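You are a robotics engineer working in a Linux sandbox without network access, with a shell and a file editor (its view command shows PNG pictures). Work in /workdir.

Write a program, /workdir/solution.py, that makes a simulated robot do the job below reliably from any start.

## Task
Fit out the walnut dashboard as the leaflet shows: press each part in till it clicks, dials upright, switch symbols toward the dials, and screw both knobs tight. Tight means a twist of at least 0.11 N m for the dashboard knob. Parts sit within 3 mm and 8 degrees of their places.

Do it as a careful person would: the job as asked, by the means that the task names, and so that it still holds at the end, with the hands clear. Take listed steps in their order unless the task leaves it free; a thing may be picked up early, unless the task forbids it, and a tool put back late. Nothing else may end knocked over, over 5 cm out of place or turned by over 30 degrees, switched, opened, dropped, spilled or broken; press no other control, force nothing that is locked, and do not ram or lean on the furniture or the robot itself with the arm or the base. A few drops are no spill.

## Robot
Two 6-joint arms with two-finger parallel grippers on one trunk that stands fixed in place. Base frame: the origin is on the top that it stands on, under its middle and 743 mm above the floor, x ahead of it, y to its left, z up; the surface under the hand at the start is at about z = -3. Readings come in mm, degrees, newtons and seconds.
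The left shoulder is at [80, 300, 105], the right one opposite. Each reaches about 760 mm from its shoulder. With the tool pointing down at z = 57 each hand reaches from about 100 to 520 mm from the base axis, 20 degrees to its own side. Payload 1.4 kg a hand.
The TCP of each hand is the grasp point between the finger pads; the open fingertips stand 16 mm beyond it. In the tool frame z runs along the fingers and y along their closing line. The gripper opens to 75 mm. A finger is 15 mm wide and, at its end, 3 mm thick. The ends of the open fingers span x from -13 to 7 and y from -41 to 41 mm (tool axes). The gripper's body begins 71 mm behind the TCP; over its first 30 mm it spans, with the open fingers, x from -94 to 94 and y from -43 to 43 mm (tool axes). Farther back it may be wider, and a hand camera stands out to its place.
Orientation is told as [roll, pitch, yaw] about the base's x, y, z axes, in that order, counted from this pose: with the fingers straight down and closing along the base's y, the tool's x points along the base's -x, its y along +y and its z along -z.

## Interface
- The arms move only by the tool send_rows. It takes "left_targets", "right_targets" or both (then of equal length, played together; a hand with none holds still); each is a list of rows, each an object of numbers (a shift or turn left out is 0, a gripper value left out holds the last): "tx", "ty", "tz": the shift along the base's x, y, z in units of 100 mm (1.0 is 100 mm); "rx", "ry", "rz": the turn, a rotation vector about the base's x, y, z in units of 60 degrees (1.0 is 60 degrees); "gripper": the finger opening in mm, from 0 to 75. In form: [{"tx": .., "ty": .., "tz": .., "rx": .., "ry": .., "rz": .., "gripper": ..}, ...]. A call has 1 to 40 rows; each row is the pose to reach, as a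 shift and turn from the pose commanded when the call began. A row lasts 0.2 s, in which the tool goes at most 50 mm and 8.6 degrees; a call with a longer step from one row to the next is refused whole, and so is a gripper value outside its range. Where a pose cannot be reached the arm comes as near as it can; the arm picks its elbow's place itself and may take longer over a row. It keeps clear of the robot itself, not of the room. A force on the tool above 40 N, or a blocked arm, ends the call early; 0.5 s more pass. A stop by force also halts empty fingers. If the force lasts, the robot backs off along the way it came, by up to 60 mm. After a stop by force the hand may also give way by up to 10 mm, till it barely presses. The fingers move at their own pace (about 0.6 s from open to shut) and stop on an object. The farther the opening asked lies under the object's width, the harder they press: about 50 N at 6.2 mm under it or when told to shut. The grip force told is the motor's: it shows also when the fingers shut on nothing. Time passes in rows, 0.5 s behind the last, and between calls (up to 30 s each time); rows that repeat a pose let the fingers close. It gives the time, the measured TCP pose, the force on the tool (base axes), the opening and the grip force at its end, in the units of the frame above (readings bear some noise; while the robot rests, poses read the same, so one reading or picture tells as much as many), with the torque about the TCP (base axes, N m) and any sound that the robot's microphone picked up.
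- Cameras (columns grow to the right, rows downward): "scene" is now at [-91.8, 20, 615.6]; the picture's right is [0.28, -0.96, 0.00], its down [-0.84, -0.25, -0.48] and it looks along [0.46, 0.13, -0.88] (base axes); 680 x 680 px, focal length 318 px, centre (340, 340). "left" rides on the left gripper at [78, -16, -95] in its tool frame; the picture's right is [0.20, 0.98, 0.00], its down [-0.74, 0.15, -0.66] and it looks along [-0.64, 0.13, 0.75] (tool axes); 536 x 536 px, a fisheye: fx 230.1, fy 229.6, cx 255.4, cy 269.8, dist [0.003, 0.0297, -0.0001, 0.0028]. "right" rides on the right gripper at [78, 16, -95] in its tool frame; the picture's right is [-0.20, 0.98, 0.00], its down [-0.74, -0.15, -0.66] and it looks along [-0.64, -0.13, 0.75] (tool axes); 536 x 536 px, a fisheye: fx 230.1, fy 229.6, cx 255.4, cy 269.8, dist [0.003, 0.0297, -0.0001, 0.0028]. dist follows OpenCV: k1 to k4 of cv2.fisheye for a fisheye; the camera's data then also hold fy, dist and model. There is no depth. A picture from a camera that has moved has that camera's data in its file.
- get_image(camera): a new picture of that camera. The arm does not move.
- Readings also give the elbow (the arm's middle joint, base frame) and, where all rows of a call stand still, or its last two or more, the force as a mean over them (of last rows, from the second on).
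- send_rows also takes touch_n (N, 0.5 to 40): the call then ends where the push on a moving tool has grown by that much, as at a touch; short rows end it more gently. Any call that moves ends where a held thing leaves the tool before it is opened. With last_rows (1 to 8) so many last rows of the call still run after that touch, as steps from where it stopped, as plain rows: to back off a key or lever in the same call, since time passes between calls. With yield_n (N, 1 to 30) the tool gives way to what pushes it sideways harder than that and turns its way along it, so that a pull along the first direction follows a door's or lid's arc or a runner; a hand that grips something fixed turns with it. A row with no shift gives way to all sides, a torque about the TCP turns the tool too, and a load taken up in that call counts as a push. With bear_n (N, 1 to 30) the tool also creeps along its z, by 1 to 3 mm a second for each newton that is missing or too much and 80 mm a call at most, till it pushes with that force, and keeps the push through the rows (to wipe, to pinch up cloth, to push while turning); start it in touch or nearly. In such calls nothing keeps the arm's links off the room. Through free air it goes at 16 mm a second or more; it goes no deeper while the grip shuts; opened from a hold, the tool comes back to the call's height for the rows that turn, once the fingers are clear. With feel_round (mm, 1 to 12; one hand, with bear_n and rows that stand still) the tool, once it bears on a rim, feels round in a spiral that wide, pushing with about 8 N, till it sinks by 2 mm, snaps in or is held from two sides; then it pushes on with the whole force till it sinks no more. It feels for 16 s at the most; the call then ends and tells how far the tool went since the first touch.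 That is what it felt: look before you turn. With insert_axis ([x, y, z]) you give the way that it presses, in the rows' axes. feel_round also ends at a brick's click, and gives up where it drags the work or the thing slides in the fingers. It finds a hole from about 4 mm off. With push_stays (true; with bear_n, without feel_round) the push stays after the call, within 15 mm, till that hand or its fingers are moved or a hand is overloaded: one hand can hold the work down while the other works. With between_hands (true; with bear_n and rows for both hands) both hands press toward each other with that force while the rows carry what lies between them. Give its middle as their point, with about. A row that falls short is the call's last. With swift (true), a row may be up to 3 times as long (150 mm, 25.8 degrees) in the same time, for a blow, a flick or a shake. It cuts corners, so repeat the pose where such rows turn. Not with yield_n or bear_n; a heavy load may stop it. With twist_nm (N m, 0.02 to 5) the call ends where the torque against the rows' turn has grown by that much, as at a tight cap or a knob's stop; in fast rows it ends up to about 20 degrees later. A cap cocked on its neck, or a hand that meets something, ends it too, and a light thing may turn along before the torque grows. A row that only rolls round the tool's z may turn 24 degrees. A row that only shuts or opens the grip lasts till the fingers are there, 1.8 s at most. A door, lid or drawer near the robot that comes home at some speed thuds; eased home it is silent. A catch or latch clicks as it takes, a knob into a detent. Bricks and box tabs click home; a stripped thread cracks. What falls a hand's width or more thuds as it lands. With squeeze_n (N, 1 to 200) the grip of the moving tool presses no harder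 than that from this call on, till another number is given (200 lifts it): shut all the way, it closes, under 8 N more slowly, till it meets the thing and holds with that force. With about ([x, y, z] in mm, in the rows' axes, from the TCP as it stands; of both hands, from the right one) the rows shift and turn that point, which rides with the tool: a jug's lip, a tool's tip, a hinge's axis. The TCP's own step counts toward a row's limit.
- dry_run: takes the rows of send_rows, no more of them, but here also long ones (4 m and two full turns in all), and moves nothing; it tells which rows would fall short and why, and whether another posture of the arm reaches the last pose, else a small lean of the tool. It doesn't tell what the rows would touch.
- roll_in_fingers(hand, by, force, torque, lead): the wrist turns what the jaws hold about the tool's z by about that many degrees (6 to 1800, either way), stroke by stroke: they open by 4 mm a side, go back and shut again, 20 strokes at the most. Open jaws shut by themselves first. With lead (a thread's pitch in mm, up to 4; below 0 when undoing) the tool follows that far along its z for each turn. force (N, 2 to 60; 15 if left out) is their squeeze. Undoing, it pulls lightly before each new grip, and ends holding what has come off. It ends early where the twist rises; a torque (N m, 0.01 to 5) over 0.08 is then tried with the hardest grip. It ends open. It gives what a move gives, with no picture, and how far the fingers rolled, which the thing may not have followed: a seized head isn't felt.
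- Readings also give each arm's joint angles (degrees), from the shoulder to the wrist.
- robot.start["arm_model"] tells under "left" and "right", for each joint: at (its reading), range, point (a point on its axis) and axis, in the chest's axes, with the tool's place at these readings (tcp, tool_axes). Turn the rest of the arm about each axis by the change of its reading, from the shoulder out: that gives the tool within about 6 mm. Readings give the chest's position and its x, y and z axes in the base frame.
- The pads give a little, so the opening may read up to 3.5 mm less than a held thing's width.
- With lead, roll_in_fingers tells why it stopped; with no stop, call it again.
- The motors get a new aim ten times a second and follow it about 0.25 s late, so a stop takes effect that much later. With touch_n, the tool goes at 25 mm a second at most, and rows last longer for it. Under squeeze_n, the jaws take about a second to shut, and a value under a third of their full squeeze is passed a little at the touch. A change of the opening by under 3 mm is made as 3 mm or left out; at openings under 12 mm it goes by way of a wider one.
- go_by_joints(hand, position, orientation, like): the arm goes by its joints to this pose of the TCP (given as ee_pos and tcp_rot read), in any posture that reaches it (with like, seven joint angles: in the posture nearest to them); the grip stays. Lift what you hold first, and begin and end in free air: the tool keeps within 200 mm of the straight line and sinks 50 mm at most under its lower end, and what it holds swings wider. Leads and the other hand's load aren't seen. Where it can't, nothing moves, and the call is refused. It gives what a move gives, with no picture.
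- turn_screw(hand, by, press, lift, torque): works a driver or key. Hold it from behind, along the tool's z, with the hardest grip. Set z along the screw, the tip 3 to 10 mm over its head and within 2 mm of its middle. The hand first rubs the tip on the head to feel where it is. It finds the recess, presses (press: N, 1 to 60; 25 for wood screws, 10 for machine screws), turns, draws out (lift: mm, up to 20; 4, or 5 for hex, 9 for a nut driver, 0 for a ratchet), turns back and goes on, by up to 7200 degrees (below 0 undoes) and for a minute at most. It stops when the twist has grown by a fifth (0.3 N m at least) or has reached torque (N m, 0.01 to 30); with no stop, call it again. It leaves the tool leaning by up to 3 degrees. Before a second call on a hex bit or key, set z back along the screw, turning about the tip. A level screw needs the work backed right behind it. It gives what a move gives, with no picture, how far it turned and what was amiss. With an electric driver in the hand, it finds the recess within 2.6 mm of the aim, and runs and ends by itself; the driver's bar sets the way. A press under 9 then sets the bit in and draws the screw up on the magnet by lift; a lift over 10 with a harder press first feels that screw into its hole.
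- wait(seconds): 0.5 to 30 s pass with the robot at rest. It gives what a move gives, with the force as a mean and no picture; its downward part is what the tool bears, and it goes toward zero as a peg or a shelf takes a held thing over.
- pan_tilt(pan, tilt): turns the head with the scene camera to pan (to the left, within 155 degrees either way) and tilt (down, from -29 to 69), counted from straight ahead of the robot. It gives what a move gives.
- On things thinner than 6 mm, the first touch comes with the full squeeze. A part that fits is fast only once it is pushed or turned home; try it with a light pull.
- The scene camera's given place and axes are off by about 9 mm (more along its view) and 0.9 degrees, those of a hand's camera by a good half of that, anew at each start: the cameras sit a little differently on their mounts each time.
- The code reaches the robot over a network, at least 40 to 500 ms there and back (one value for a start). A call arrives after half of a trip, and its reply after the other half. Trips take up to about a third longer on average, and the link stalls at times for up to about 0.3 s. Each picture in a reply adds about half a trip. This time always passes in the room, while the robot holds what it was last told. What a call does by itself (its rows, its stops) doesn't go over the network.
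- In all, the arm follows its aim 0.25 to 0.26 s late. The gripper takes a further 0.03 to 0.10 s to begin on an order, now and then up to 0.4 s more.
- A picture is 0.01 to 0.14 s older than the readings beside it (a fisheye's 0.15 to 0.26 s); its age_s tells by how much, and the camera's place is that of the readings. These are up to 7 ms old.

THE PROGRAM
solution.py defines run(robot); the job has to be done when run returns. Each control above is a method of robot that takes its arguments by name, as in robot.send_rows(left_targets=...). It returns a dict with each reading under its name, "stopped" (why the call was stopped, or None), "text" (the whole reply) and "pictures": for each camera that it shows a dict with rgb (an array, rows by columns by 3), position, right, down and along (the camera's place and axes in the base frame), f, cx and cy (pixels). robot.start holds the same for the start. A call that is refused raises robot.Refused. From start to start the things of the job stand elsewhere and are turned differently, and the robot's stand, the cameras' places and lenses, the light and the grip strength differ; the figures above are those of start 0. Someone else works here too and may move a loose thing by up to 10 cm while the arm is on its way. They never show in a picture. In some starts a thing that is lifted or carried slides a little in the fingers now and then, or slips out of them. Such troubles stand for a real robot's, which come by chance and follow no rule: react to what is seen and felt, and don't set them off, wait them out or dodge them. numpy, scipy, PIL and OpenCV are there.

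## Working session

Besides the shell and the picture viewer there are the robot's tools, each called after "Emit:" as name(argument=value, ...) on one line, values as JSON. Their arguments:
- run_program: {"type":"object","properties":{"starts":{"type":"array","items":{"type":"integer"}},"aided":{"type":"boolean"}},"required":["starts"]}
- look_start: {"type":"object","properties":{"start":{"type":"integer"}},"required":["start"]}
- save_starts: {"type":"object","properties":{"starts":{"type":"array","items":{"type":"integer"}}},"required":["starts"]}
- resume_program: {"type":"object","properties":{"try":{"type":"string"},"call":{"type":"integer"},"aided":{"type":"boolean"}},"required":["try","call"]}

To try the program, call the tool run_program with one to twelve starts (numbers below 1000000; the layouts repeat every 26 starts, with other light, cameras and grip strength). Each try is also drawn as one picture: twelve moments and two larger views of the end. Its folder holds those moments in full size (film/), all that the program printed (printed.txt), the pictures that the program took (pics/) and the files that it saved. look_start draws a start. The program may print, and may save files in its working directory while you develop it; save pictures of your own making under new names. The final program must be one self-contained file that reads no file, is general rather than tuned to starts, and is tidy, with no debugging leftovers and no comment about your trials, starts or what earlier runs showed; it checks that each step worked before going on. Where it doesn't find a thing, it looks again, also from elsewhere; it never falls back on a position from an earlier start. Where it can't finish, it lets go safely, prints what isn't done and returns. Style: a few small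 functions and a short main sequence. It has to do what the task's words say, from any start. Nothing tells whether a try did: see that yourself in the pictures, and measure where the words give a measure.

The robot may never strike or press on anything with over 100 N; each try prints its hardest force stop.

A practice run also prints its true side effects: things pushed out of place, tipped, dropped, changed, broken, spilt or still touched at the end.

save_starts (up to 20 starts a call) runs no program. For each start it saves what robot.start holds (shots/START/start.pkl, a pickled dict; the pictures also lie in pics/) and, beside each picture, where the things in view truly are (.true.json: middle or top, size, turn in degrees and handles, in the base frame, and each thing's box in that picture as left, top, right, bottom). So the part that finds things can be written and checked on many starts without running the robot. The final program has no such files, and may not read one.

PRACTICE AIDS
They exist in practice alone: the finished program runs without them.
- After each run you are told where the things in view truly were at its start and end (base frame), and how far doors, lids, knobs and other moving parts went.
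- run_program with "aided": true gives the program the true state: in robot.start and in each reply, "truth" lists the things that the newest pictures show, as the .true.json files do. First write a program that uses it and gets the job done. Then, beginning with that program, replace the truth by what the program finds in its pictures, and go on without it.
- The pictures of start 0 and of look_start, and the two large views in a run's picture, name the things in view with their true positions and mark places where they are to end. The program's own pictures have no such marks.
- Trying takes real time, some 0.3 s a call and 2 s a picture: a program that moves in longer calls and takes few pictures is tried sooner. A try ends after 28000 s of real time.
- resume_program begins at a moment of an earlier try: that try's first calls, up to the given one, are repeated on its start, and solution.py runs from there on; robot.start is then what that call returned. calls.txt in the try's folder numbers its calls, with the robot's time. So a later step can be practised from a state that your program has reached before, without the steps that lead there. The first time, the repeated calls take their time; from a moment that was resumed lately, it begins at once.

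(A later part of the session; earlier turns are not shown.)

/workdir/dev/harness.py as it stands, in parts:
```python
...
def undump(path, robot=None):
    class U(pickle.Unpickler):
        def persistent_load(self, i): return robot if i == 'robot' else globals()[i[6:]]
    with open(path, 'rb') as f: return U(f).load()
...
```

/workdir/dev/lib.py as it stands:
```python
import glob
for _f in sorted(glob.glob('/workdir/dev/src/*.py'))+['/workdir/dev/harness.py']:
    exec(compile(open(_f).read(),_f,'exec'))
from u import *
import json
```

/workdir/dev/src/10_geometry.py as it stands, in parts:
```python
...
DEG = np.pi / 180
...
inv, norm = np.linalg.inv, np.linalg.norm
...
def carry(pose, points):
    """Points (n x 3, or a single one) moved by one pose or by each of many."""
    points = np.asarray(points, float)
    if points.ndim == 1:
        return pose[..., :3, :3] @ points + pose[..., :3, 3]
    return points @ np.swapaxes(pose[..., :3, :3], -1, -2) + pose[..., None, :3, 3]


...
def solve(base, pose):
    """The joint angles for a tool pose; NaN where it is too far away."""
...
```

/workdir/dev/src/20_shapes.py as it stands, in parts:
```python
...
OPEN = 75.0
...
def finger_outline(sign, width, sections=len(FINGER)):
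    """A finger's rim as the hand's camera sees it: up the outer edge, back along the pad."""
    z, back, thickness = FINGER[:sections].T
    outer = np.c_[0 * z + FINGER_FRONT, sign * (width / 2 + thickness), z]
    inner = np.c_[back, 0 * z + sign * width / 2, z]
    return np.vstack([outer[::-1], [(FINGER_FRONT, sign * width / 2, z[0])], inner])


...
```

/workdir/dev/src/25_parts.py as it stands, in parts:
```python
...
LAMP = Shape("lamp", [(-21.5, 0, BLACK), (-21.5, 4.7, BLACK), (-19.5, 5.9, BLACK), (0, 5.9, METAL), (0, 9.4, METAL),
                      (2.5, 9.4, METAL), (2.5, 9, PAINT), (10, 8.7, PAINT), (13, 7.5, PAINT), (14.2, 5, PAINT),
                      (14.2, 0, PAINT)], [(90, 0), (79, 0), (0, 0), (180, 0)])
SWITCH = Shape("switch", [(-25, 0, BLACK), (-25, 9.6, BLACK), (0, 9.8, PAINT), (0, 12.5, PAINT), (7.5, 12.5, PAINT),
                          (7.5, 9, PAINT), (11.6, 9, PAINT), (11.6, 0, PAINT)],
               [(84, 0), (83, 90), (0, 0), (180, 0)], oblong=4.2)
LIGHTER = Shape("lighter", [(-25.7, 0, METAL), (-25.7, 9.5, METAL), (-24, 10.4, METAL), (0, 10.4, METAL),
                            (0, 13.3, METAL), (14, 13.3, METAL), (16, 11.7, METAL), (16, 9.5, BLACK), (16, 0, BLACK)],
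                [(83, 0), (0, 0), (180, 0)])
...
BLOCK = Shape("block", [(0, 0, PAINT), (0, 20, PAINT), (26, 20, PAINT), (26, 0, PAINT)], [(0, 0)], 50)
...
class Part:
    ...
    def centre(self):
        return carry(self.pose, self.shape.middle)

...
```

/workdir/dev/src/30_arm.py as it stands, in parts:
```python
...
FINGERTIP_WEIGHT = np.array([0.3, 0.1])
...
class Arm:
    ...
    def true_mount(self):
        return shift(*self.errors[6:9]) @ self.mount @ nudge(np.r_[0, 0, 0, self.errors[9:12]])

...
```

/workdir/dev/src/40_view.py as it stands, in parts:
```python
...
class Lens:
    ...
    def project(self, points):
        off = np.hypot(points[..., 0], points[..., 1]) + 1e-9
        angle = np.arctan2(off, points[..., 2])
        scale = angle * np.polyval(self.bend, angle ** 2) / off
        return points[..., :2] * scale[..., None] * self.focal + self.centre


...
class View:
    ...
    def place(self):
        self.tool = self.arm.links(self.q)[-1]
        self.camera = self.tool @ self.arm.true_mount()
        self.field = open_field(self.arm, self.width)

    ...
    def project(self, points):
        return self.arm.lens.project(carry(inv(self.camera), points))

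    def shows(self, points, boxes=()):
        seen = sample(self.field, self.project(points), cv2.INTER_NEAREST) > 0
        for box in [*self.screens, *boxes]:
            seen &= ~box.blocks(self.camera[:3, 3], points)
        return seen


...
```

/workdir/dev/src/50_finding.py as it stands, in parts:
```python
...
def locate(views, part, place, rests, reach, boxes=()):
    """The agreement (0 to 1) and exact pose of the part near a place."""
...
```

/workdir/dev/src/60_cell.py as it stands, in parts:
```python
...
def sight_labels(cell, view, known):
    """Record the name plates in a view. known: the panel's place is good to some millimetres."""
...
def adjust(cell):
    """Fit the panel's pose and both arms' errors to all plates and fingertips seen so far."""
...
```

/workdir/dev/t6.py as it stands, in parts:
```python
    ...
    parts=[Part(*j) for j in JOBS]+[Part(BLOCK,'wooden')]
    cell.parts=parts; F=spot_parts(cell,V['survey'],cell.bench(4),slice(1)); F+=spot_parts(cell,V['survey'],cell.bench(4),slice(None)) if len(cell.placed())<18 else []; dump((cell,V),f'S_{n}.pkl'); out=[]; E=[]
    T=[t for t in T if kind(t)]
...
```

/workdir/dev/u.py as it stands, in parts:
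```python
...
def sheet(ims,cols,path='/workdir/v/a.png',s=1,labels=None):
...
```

View /workdir/v/a.png

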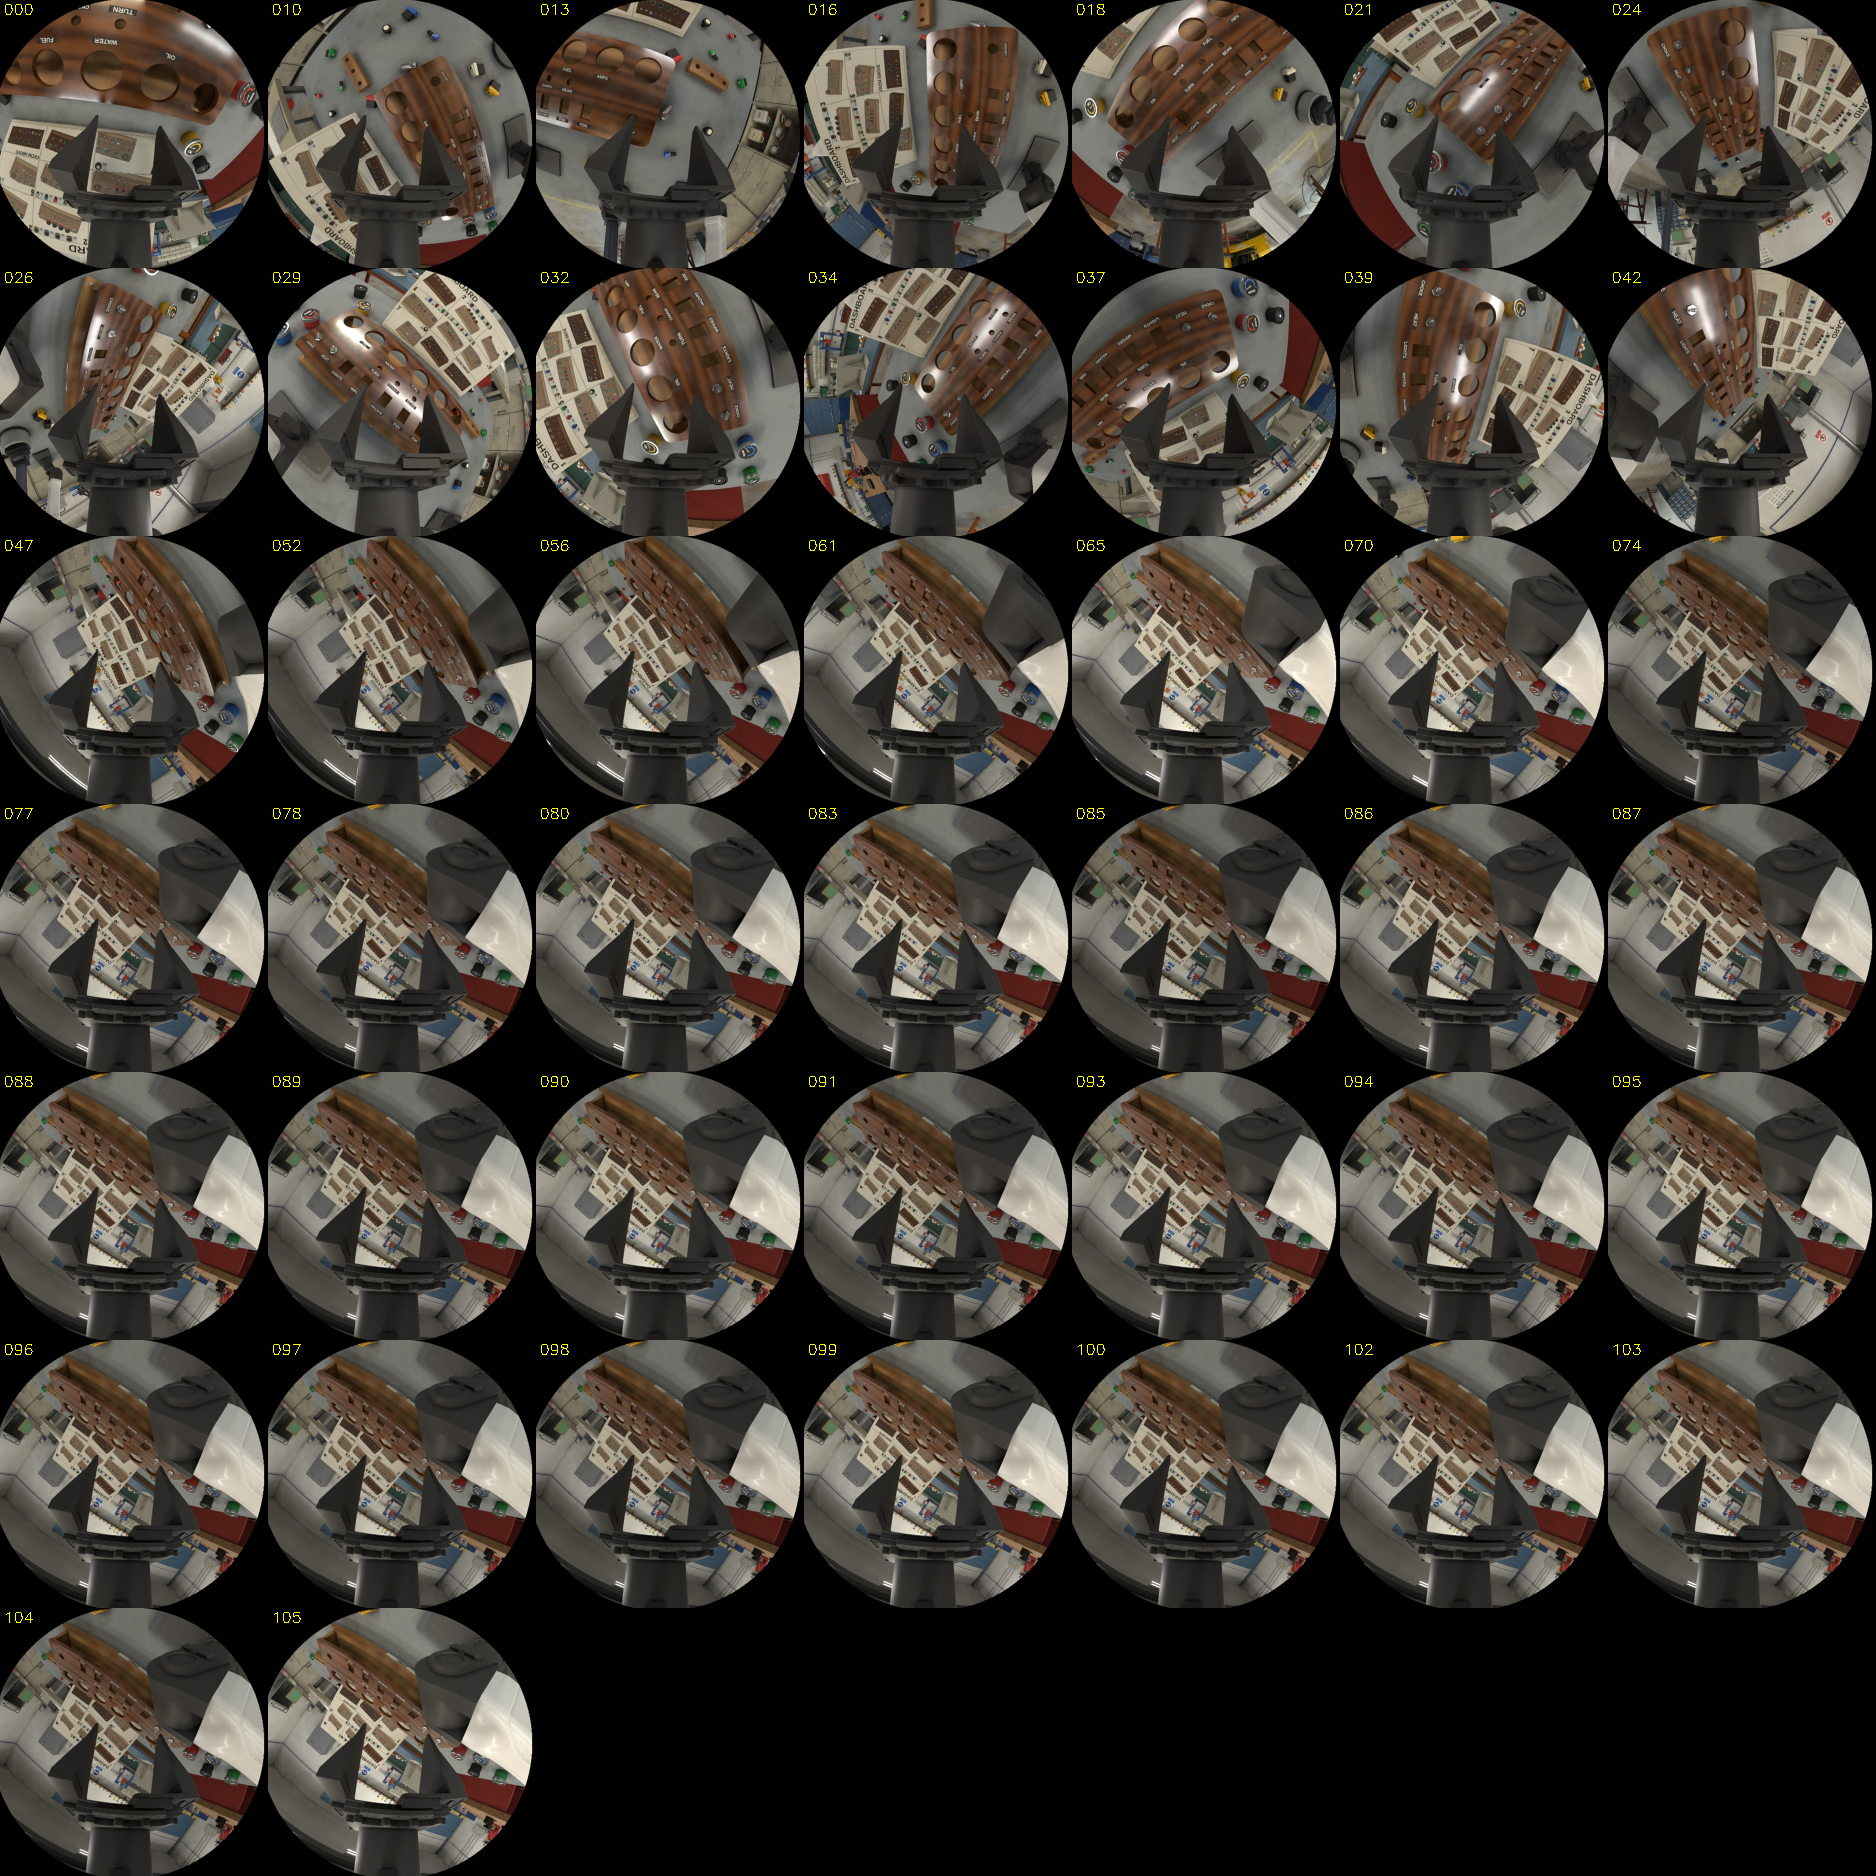

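```bash
cd /workdir/dev; cat > t8.py <<'E'
from data import *
cell,V,log,start=undump('../runs/011_start3/state.pkl')
for l in log:
    if 40<=l[0]<=50 or l[0] in (73,76,79):
        if l[1]!='get_image': print(l[0],l[1],len(l[2].get('left_targets',[])),[x for x in l[3]['text'].splitlines() if not x.startswith(('right','chest','head','t:','left_w','left_g','left_elb'))])
print(log[40][3].keys())
print(cell.arms[0].q/DEG)
E
python t8.py; cat t6_011.txt
```

```text
41 send_rows 27 ['left_ee_pos: [141.8, 263.6, 207.8]', 'left_tcp_rot: [-50.0, -32.5, 39.8]', 'left_joint angles: [72.7, -78.3, 0.0, 124.1, 87.5, 127.7, 80.2]', 'left hand out of reach, approached as far as the arm can: row 1 (row 1: joint 4 at its end (1 is at the shoulder); short by 5.0 mm and 1.0 degrees)', "left joints allow a turn about the tool's z of: [140.0, 0.0]"]
42 send_rows 25 ['left_ee_pos: [140.1, 265.5, 205.3]', 'left_tcp_rot: [-48.7, -33.3, 38.8]', 'left_joint angles: [71.0, -78.4, 0.0, 124.2, 87.5, 126.6, 78.2]', 'left hand out of reach, approached as far as the arm can: row 1 (row 1: joint 4 at its end (1 is at the shoulder); short by 4.0 mm and 1.0 degrees)', "left joints allow a turn about the tool's z of: [140.0, 0.0]"]
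43 send_rows 23 ['left_ee_pos: [139.1, 266.7, 203.2]', 'left_tcp_rot: [-48.0, -33.5, 38.5]', 'left_joint angles: [70.2, -78.5, 0.0, 124.4, 87.7, 126.0, 77.6]', 'left hand out of reach, approached as far as the arm can: row 1 (row 1: joint 4 at its end (1 is at the shoulder); short by 6.0 mm and 1.0 degrees)', "left joints allow a turn about the tool's z of: [140.0, 0.0]"]
45 send_rows 28 ['left_ee_pos: [137.6, 268.3, 200.8]', 'left_tcp_rot: [-47.1, -33.8, 38.3]', 'left_joint angles: [68.7, -78.7, 0.0, 124.6, 87.8, 125.1, 76.5]', 'left hand out of reach, approached as far as the arm can: row 1 (row 1: joint 4 at its end (1 is at the shoulder); short by 5.0 mm and 2.0 degrees)', "left joints allow a turn about the tool's z of: [120.0, 0.0]"]
46 send_rows 18 ['left_ee_pos: [135.2, 268.5, 196.8]', 'left_tcp_rot: [-45.3, -34.8, 35.9]', 'left_joint angles: [67.5, -78.7, 0.0, 125.0, 87.7, 123.8, 73.9]', 'left hand out of reach, approached as far as the arm can: row 2 (row 2: joint 4 at its end (1 is at the shoulder); short by 10.0 mm and 5.0 degrees)', "left joints allow a turn about the tool's z of: [110.0, 0.0]"]
47 send_rows 18 ['left_ee_pos: [132.4, 267.6, 193.5]', 'left_tcp_rot: [-43.9, -35.1, 33.7]', 'left_joint angles: [67.5, -78.7, 0.0, 125.3, 87.9, 122.7, 72.6]', 'left hand out of reach, approached as far as the arm can: row 2 (row 2: joint 4 at its end (1 is at the shoulder); short by 9.0 mm and 5.0 degrees)', "left joints allow a turn about the tool's z of: [90.0, 0.0]"]
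49 send_rows 37 ['left_ee_pos: [129.7, 269.3, 191.2]', 'left_tcp_rot: [-42.2, -35.5, 32.7]', 'left_joint angles: [64.9, -78.6, 0.0, 125.4, 87.9, 121.0, 70.3]', 'left hand out of reach, approached as far as the arm can: row 1 (row 1: joint 4 at its end (1 is at the shoulder); short by 4.0 mm and 1.0 degrees)', "left joints allow a turn about the tool's z of: [90.0, 0.0]"]
50 send_rows 34 ['left_ee_pos: [128.4, 270.1, 188.7]', 'left_tcp_rot: [-41.0, -35.8, 32.1]', 'left_joint angles: [63.3, -78.5, 0.0, 125.6, 87.9, 120.0, 68.9]', 'left hand out of reach, approached as far as the arm can: row 1 (row 1: joint 4 at its end (1 is at the shoulder); short by 4.0 mm and 1.0 degrees)', "left joints allow a turn about the tool's z of: [80.0, 0.0]"]
dict_keys(['stopped', 'text', 't', 'left_ee_pos', 'left_tcp_rot', 'left_wrist_force', 'left_wrist_torque', 'left_width', 'left_grip_force', 'left_joint angles', 'left_elbow', 'left hand out of reach, approached as far as the arm can', 'right_ee_pos', 'right_tcp_rot', 'right_wrist_force', 'right_wrist_torque', 'right_width', 'right_grip_force', 'right_joint angles', 'right_elbow', "left joints allow a turn about the tool's z of", 'chest position', 'chest axes', 'head pan, tilt', 'truth'])
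[134.99 -40.81 131.21 132.94  19.11 124.91]
```

```bash
cd /workdir/dev; cat > t8.py <<'E'
from data import *
cell,V,log,start=undump('../runs/011_start3/state.pkl')
for l in log:
    if 35<=l[0]<=40:
        if l[1]!='get_image': print(l[0],l[1],len(l[2].get('left_targets',[])),[x[:300] for x in l[3]['text'].splitlines() if not x.startswith(('right','chest','head','t:','left_w','left_g','left_elb'))])
E
python t8.py; sed -n 30,42p ../runs/011_start3/calls.txt | cut -c1-150; cat t6_011.txt
```

```text
35 send_rows 34 ['left_ee_pos: [151.6, 253.9, 220.6]', 'left_tcp_rot: [-55.9, -28.7, 42.9]', 'left_joint angles: [82.6, -78.0, 0.0, 123.6, 87.8, 134.4, 90.1]', 'left hand out of reach, approached as far as the arm can: row 1 (row 1: joint 4 at its end (1 is at the shoulder); short by 5.0 mm and 1.0 degrees)', "left joints allow a turn about the tool's z of: [150.0, -30.0]"]
37 send_rows 36 ['left_ee_pos: [148.8, 258.0, 216.5]', 'left_tcp_rot: [-54.1, -30.2, 41.6]', 'left_joint angles: [80.4, -78.1, 0.0, 123.7, 88.1, 132.7, 87.3]', 'left hand out of reach, approached as far as the arm can: row 2 (row 2: joint 4 at its end (1 is at the shoulder); short by 13.0 mm and 5.0 degrees)', "left joints allow a turn about the tool's z of: [150.0, -10.0]"]
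38 send_rows 30 ['left_ee_pos: [145.0, 260.4, 212.3]', 'left_tcp_rot: [-52.0, -31.3, 40.8]', 'left_joint angles: [76.0, -78.2, 0.0, 123.9, 87.5, 129.9, 83.4]', 'left hand out of reach, approached as far as the arm can: row 2 (row 2: joint 4 at its end (1 is at the shoulder); short by 14.0 mm and 5.0 degrees)', "left joints allow a turn about the tool's z of: [140.0, -10.0]"]
39 send_rows 25 ['left_ee_pos: [143.5, 261.5, 210.3]', 'left_tcp_rot: [-51.2, -31.6, 40.5]', 'left_joint angles: [74.6, -78.2, 0.0, 123.9, 87.6, 128.9, 82.3]', 'left hand out of reach, approached as far as the arm can: row 1 (row 1: joint 4 at its end (1 is at the shoulder); short by 5.0 mm and 1.0 degrees)', "left joints allow a turn about the tool's z of: [140.0, 0.0]"]
30 76.8 s get_image
31 79.9 s send_rows
32 80.0 s get_image
33 88.1 s send_rows
34 90.5 s send_rows
35 91.4 s send_rows
36 91.5 s get_image
37 92.8 s send_rows
38 94.0 s send_rows
39 94.9 s send_rows
40 95.0 s get_image
41 96.0 s send_rows
42 96.9 s send_rows
```

```bash
cd /workdir/dev; sed -i 's/35<=l\[0\]<=40/28<=l[0]<=34/' t8.py; python t8.py; cat t6_011.txt
```

```text
29 send_rows 12 ['left_ee_pos: [286.3, 264.4, 165.1]', 'left_tcp_rot: [25.8, 12.9, -83.7]', 'left_mean force: [0.48, -0.85, 0.91]', 'left_joint angles: [36.3, -18.8, 0.0, 118.3, 68.7, 116.3, -53.1]', "left joints allow a turn about the tool's z of: [60.0, -190.0]"]
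31 send_rows 11 ['left_ee_pos: [207.9, 275.6, 185.0]', 'left_tcp_rot: [47.8, 0.5, -119.8]', 'left_mean force: [-0.12, -0.55, 0.97]', 'left_joint angles: [6.8, -71.3, 0.0, 136.1, 69.7, 73.5, -106.2]', "left joints allow a turn about the tool's z of: [0.0, -210.0]"]
33 send_rows 40 ['left_ee_pos: [217.1, 314.1, 265.4]', 'left_tcp_rot: [-73.8, -30.1, 99.4]', 'left_joint angles: [42.5, -75.7, 0.0, 130.5, 61.7, 147.3, 81.7]', "left hand out of reach, approached as far as the arm can: row 35 (row 35: the arm can't take that pose from this posture; short by 42.0 mm and 6.0 degrees)", "left joints allow a turn about the tool's z of: [70.0, -50.0]"]
34 send_rows 28 ['left_ee_pos: [153.3, 251.6, 223.8]', 'left_tcp_rot: [-57.0, -28.3, 43.6]', 'left_joint angles: [83.2, -77.8, 0.0, 123.6, 87.0, 135.2, 90.7]', 'left hand out of reach, approached as far as the arm can: row 9 (row 9: joint 4 at its end (1 is at the shoulder); short by 9.0 mm and 6.0 degrees)', "left joints allow a turn about the tool's z of: [150.0, -30.0]"]
```

```bash
cd /workdir/dev; sleep 200; cat t6_011.txt
```

```text
(no output)
```

```bash
cd /workdir/dev; cat > t9.py <<'E'
from data import *
o=[];R=[]
for n in ['011_start%d'%i for i in (1,2,4,6,7,8,9,12,13)]:
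    cell,V,log,start=undump(f'/workdir/runs/{n}/state.pkl')
    FINGERTIP_WEIGHT[:]=1e-3; adjust(cell)
    for a in cell.arms:
        g=np.mean([v.rgb for v in V[a.name]],0).astype(np.float32)
        tips,pix=cell.fingertips[a]; pr=a.lens.project(carry(inv(a.true_mount()),tips)); R.append(np.r_[(pix-pr).ravel(),np.mean([v.width for v in V[a.name]])])
        for k,sign in enumerate((-1,1)):
            if len(o)>=12: break
            c=pix[k]+[0,14]; m=cv2.resize(cv2.getRectSubPix(g,(50,50),tuple(map(float,c))),(300,300),interpolation=cv2.INTER_CUBIC); m=np.clip(m*1.8,0,255).astype(np.uint8)
            P=a.lens.project(carry(inv(a.true_mount()),finger_outline(sign,OPEN,3))); P+=pix[k]-P[3]
            cv2.polylines(m,[(((P-c)*6+149.5)*8).astype(np.int32)],False,(255,0,255),1,cv2.LINE_AA,3); o.append(m)
R=np.array(R); print(R[::2]); print(R[1::2]); print(R[::2].mean(0),R[::2].std(0),R[1::2].mean(0),R[1::2].std(0))
sheet(o,6)
E
python t9.py; cat t6_011.txt
```

```text
[[-1.09  2.4  -1.98  1.52 75.  ]
 [ 0.18  2.79 -0.8   2.21 75.  ]
 [-0.24  3.62 -1.89  2.1  74.9 ]
 [-2.    4.74 -1.79  3.2  75.  ]
 [-0.42  2.59 -1.11  1.65 75.  ]
 [-1.39  3.93 -1.47  2.53 75.  ]
 [ 0.89  4.71  0.34  3.61 74.9 ]
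 [-0.67  3.08 -0.62  1.92 75.1 ]
 [-0.41  4.08 -0.6   2.65 75.  ]]
[[ 1.15  2.37  0.74  3.87 75.  ]
 [ 2.51  1.21  1.48  2.7  75.  ]
 [ 1.14  1.12  0.99  3.6  74.9 ]
 [ 0.81  2.71 -0.16  3.8  75.  ]
 [ 1.17  1.83  1.03  2.63 75.  ]
 [ 2.3   2.44  2.    3.95 75.  ]
 [ 1.43  2.83  1.05  4.14 74.9 ]
 [ 2.26  1.97  1.43  3.2  75.1 ]
 [ 0.86  3.15  0.93  3.83 75.  ]]
[-0.57  3.55 -1.1   2.38 74.99] [0.81 0.83 0.72 0.66 0.06] [ 1.52  2.18  1.05  3.52 74.99] [0.62 0.67 0.56 0.52 0.06]
```

View /workdir/v/a.png

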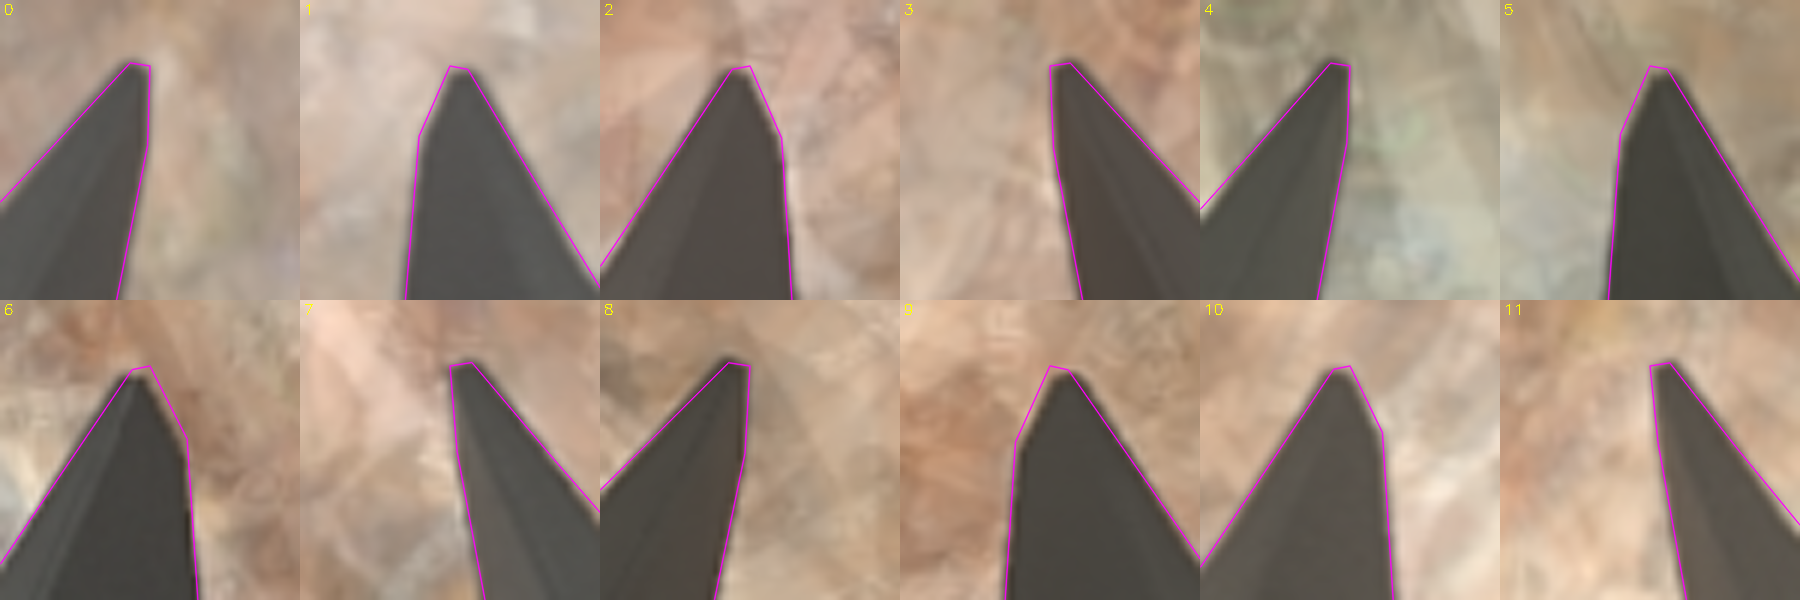

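```bash
cd /workdir/dev; sleep 120; cat t6_011.txt; pgrep -f t6.py
```

```text
011_start1 149 37s [-3.97 -2.56  1.96] 2.3 yellow dial 0.45/0.13/0.43 e4; green dial 0.48/0.18/0.42 e5; blue lamp 0.54/0.42/0.33 e3; white switch 0.58/0.56/0.43 e2; chrome lighter 0.56/0.47/0.18 e1
011_start2 189 40s [1.86 0.54 0.65] 1.6 green dial 0.48/0.14/0.39 e2; chrome lighter 0.52/0.45/0.27 e1; wooden block 0.70/0.63/0.13 e0
011_start4 147 31s [-1.15  4.47  2.74] 2.1 yellow dial 0.47/0.13/0.33 e3; green lamp 0.52/0.43/0.31 e2; blue lamp 0.56/0.49/0.31 e1; white switch 0.57/0.48/0.50 e1; blue switch 0.60/0.26/0.49 e1; chrome lighter 0.46/0.50/0.29 e6
011_start6 160 35s [-4.8  -2.14  1.87] 3.1 yellow dial 0.49/0.21/0.44 e4; blue dial 0.46/0.06/0.45 e7; green dial 0.39/0.14/0.42 e5; red dial 0.47/0.07/0.37 e5; red lamp 0.57/0.45/0.42 e4; blue lamp 0.53/0.46/0.27 e2; blue switch 0.57/0.25/0.46 e1; green switch 0.60/0.45/0.50 e5; chrome lighter 0.46/0.45/0.17 e3; wooden block 0.62/0.62/0.14 e2
011_start7 148 31s [7.56 4.29 0.08] 2.2 green dial 0.50/0.13/0.42 e5; red dial 0.48/0.24/0.39 e5; green lamp 0.54/0.49/0.31 e1; red lamp 0.61/0.57/0.32 e2; blue lamp 0.48/0.46/0.30 e4; white switch 0.65/0.66/0.49 e2; red switch 0.67/0.30/0.66 e0; green switch 0.69/0.21/0.57 e1; chrome lighter 0.52/0.49/0.20 e2
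011_start8 162 40s [ 5.09 -0.83  0.28] 0.8 green lamp 0.57/0.49/0.36 e3; blue lamp MISSING
011_start9 148 33s [ 4.83 -1.95  0.06] 3.1 blue dial 0.47/0.09/0.38 e7; green dial 0.43/0.19/0.36 e6; red dial 0.51/0.11/0.43 e9; green lamp 0.62/0.51/0.42 e1; red lamp 0.61/0.56/0.34 e5; white switch 0.54/0.49/0.48 e1; red switch 0.68/0.25/0.56 e3; chrome lighter 0.52/0.48/0.17 e2
011_start12 147 35s [-0.89 -6.39  0.99] 2.9 blue lamp 0.58/0.47/0.31 e2; black knob 0.82/0.82/0.42 e2; black knob 0.82/0.82/0.44 e334
011_start13 161 39s [-4.68  0.32  1.46] 1.7 green dial 0.47/0.10/0.36 e2; green lamp 0.49/0.49/0.30 e3; red lamp 0.50/0.46/0.52 e14; white switch 0.63/0.52/0.39 e2; chrome lighter 0.50/0.49/0.25 e4
```

View /workdir/v/a.png

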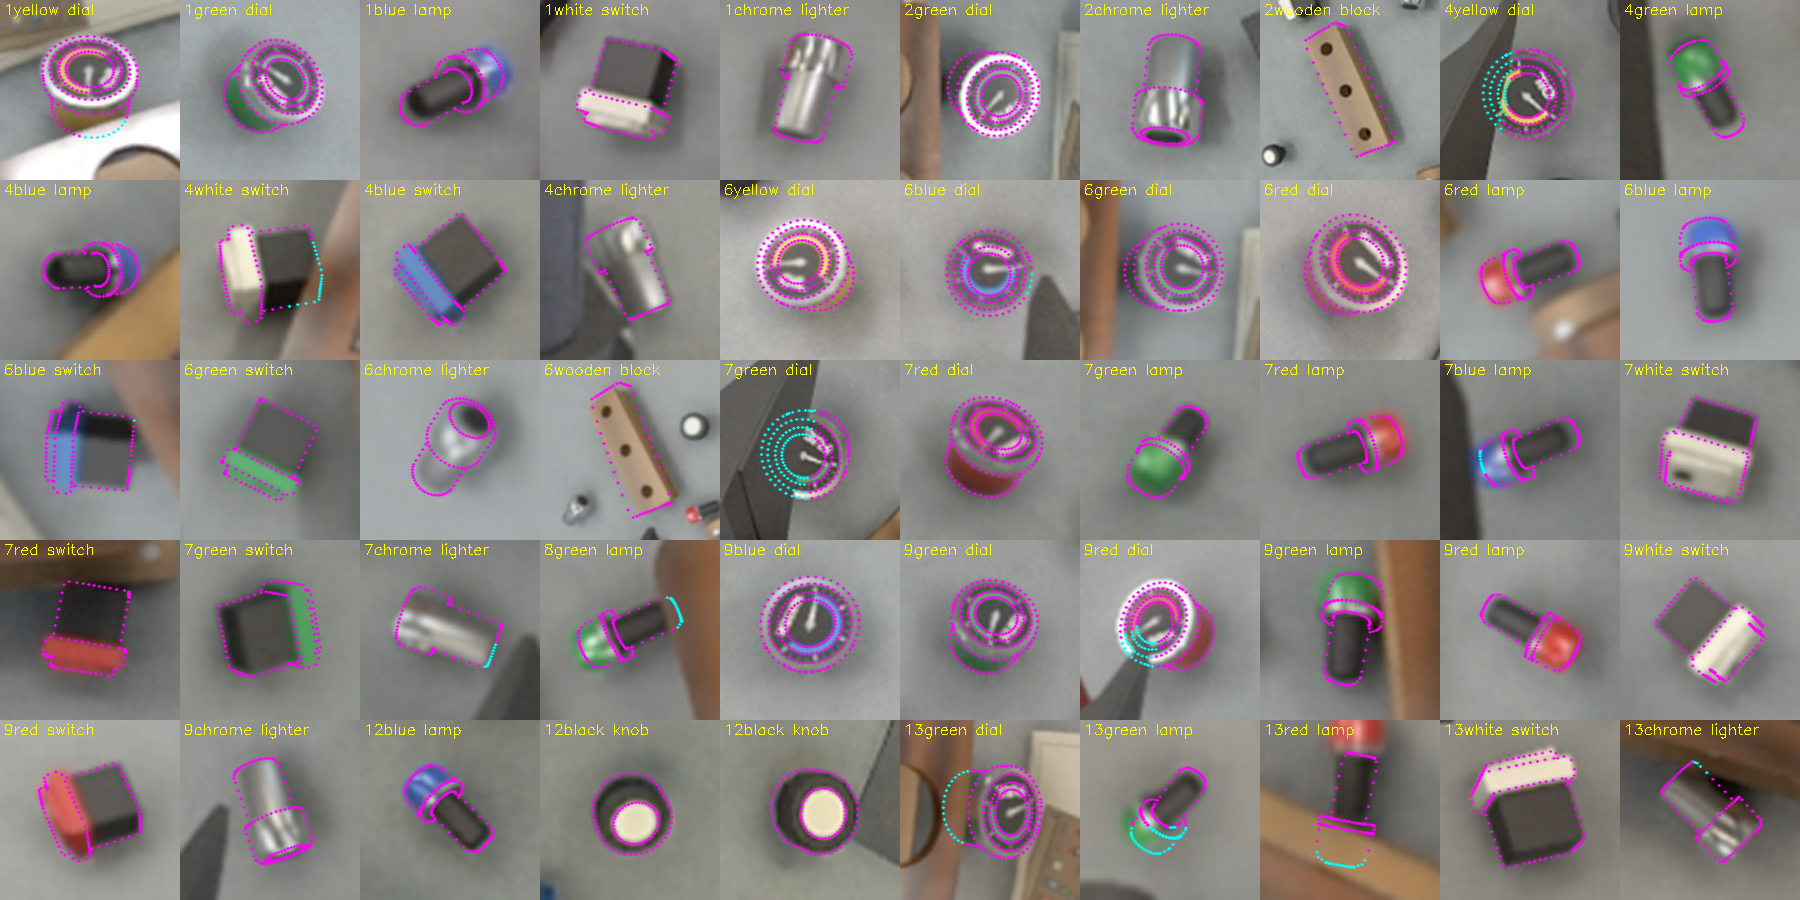

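```bash
cd /workdir/dev; cat > t9.py <<'E'
from data import *
for n in ['011_start%d'%i for i in (1,2,4,6,7,8,9,12,13)]:
    cell,V=undump(f'S_{n}.pkl')
    for a in cell.arms:
        R=[]
        for p in cell.parts:
            if p.pose is None or p.shape in (LIGHTER,LAMP,BLOCK): continue
            vs=sorted([v for v in V['survey'] if v.arm is a and v.shows(p.centre()) and norm(v.camera[:3,3]-p.centre())<480],key=lambda v:norm(v.camera[:3,3]-p.centre()))[:4]
            if len(vs)<2: continue
            rays=[]
            for v in vs:
                s,P=locate([v],p,np.r_[p.centre()[:2],cell.table],p.shape.rests[:1],12); d=carry(P,[0,0,p.shape.top] if p.shape is not SWITCH else p.shape.middle); z0=d[2]; d=d-v.camera[:3,3]; rays.append((v.camera[:3,3],d/norm(d)))
            A=sum(np.eye(3)-np.outer(d,d) for o,d in rays); x=np.linalg.solve(A,sum((np.eye(3)-np.outer(d,d))@o for o,d in rays))
            if inv(A)[2,2]<8: R.append(f'{p.shape.name[0]}{(x[:2]-a.base[:2,3]).round(-1).astype(int)}{x[2]-z0:+.1f}'.replace(' ',','))
        print(n[9:],a.name[0],*R)
E
python t9.py
```

```text
1 l d[430,,10]+0.7 d[150,430]-0.5 d[470,330]+2.9 d[170,280]-0.2 v[330,230]+1.8 v[270,450]-0.9
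1 r s[470,210]+2.5 s[150,,80]+0.3 s[,60,300]+0.2 s[420,,20]+1.9 k[250,180]+0.9 k[410,260]+1.9
2 l d[,260,-160]+2.2
2 r d[,70,240]-0.8 d[,40,330]-1.3 v[,20,450]-1.9 s[,460,-380]-1.5 s[120,,60]-1.9 s[,290,-350]+0.2 s[120,-70]-0.6 k[,,80,-160]+1.1 k[,570,-230]+0.8
4 l d[330,220]+2.5 d[,90,280]-0.7 d[-140,,210]-3.4 d[330,350]+1.3 v[240,260]+1.1 v[330,120]+0.7
4 r s[,70,390]-5.1 s[,80,210]-5.0 s[-30,220]-2.1 s[170,150]-1.4 s[360,320]-0.9 k[420,,70]+2.1 k[330,-10]+1.9
6 l d[270,,10]-0.1 d[,,50,-170]-2.1 d[120,-70]-0.9 v[380,-40]-2.1
6 r d[,50,430]-0.9 d[400,370]+5.7 v[400,240]+4.0 s[430,110]-1.9 s[,410,-300]-4.8 s[140,130]+0.1 k[,360,-150]-2.6
7 l d[,330,-160]+9.6 v[360,,10]+0.2
7 r d[,20,190]+0.0 d[-10,420]-1.0 d[330,440]+4.6 d[210,470]-1.7 v[400,200]-0.5 s[,340,-320]+2.7 s[,180,-350]+2.0 s[,280,-390]+3.5 k[,260,-170]+2.5 k[,,70,-140]+0.5
8 l
8 r d[,50,150]-1.5 d[,20,450]-0.1 d[200,440]-0.1 d[430,360]+1.5 v[310,460]-1.0 s[,210,-210]-1.3 s[,230,-290]-1.0 s[,,80,-360]-1.1 s[,420,-430]-0.2 k[,-40,-210]-2.2 k[,430,-210]+0.5
9 l d[190,220]+5.3 d[,50,320]+2.7 d[280,310]+2.8 d[400,430]+1.0 v[390,210]+0.5 v[380,,80]+1.4 s[,430,-200]-2.0
9 r s[290,180]+1.3 s[580,,50]+5.5 s[170,160]+0.4 s[110,,80]+1.5 k[250,100]+0.7 k[340,,80]+0.8
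12 l d[480,-20]-1.1 d[380,-20]-0.7 d[,,60,-200]+2.0 v[,470,-120]-1.6
12 r s[220,-90]-1.3 s[,290,-230]-0.0 s[140,,20]-1.2 s[130,120]-2.0 s[,320,-360]+1.2 k[,360,-230]+0.2
13 l d[150,-50]+0.8 v[,170,-180]+0.2
13 r d[420,260]-1.3 s[,210,-350]+1.1 s[460,-70]+0.7 s[,240,-220]+0.4 s[,400,-330]-0.6 s[,,30,-240]-1.0 k[,500,-330]-0.8
```

```bash
cd /workdir/dev; cat > t9.py <<'E'
from data import *
FINGERTIP_WEIGHT[:]=1e-3
ALL={0:[],1:[]}
for n in ['011_start%d'%i for i in (1,2,4,6,7,8,9,12,13)]:
    cell,V=undump(f'S_{n}.pkl'); obs=[]
    for a in cell.arms:
        for p in cell.parts:
            if p.pose is None or p.shape in (LIGHTER,LAMP,BLOCK): continue
            vs=sorted([v for v in V['survey'] if v.arm is a and v.shows(p.centre()) and norm(v.camera[:3,3]-p.centre())<480],key=lambda v:norm(v.camera[:3,3]-p.centre()))[:4]
            if len(vs)<2: continue
            rays=[]
            for v in vs:
                s,P=locate([v],p,np.r_[p.centre()[:2],cell.table],p.shape.rests[:1],12); d=carry(P,[0,0,p.shape.top] if p.shape is not SWITCH else p.shape.middle); rays.append((v,carry(inv(v.camera),d)))
            obs.append((d[2]-cell.table,rays))
    for k in (0,1):
        if k:
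            c=[sight_labels(cell,v,True) for v in V['survey']]
        r=adjust(cell); R=[]
        for v in V['survey']: v.place()
        for h,rr in obs:
            rays=[(v.camera[:3,3],v.camera[:3,:3]@d/norm(d)) for v,d in rr]
            A=sum(np.eye(3)-np.outer(d,d) for o,d in rays); x=np.linalg.solve(A,sum((np.eye(3)-np.outer(d,d))@o for o,d in rays))
            if inv(A)[2,2]<8: R.append(x[2]-h-cell.table)
        ALL[k]+=R; print(n[9:],k,(sum(c),len(c)) if k else '',f'res {np.median(abs(r)):.2f} mean {np.mean(R):.1f} sd {np.std(R):.1f} max {np.abs(R).max():.1f}',flush=True)
for k in ALL: print(np.mean(ALL[k]),np.std(ALL[k]),np.median(np.abs(ALL[k])))
E
python t9.py
```

```text
1 0  res 0.19 mean 0.9 sd 1.2 max 2.9
1 1 (6, 12) res 0.20 mean 0.9 sd 1.0 max 2.6
2 0  res 0.23 mean -0.4 sd 1.3 max 2.2
2 1 (5, 10) res 0.23 mean 0.1 sd 1.1 max 2.2
4 0  res 0.27 mean -0.7 sd 2.5 max 5.1
4 1 (7, 13) res 0.26 mean -0.6 sd 1.8 max 4.0
6 0  res 0.29 mean -0.5 sd 2.9 max 5.7
6 1 (6, 12) res 0.28 mean 0.1 sd 0.6 max 1.0
7 0  res 0.21 mean 1.9 sd 3.0 max 9.6
7 1 (5, 10) res 0.20 mean 1.9 sd 3.0 max 9.6
8 0  res 0.22 mean -0.6 sd 1.0 max 2.3
8 1 (9, 13) res 0.20 mean -0.1 sd 0.5 max 1.0
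9 0  res 0.27 mean 1.7 sd 1.9 max 5.5
9 1 (4, 13) res 0.25 mean 1.4 sd 1.9 max 5.2
12 0  res 0.25 mean -0.5 sd 1.2 max 2.1
12 1 (6, 15) res 0.25 mean 0.2 sd 1.1 max 2.5
13 0  res 0.20 mean -0.1 sd 0.8 max 1.3
13 1 (8, 13) res 0.20 mean 0.0 sd 1.2 max 2.3
0.2566995856468497 2.2071255608754337 1.1897506075067081
0.4651658766779135 1.7470710779094318 0.7725140400469215
```

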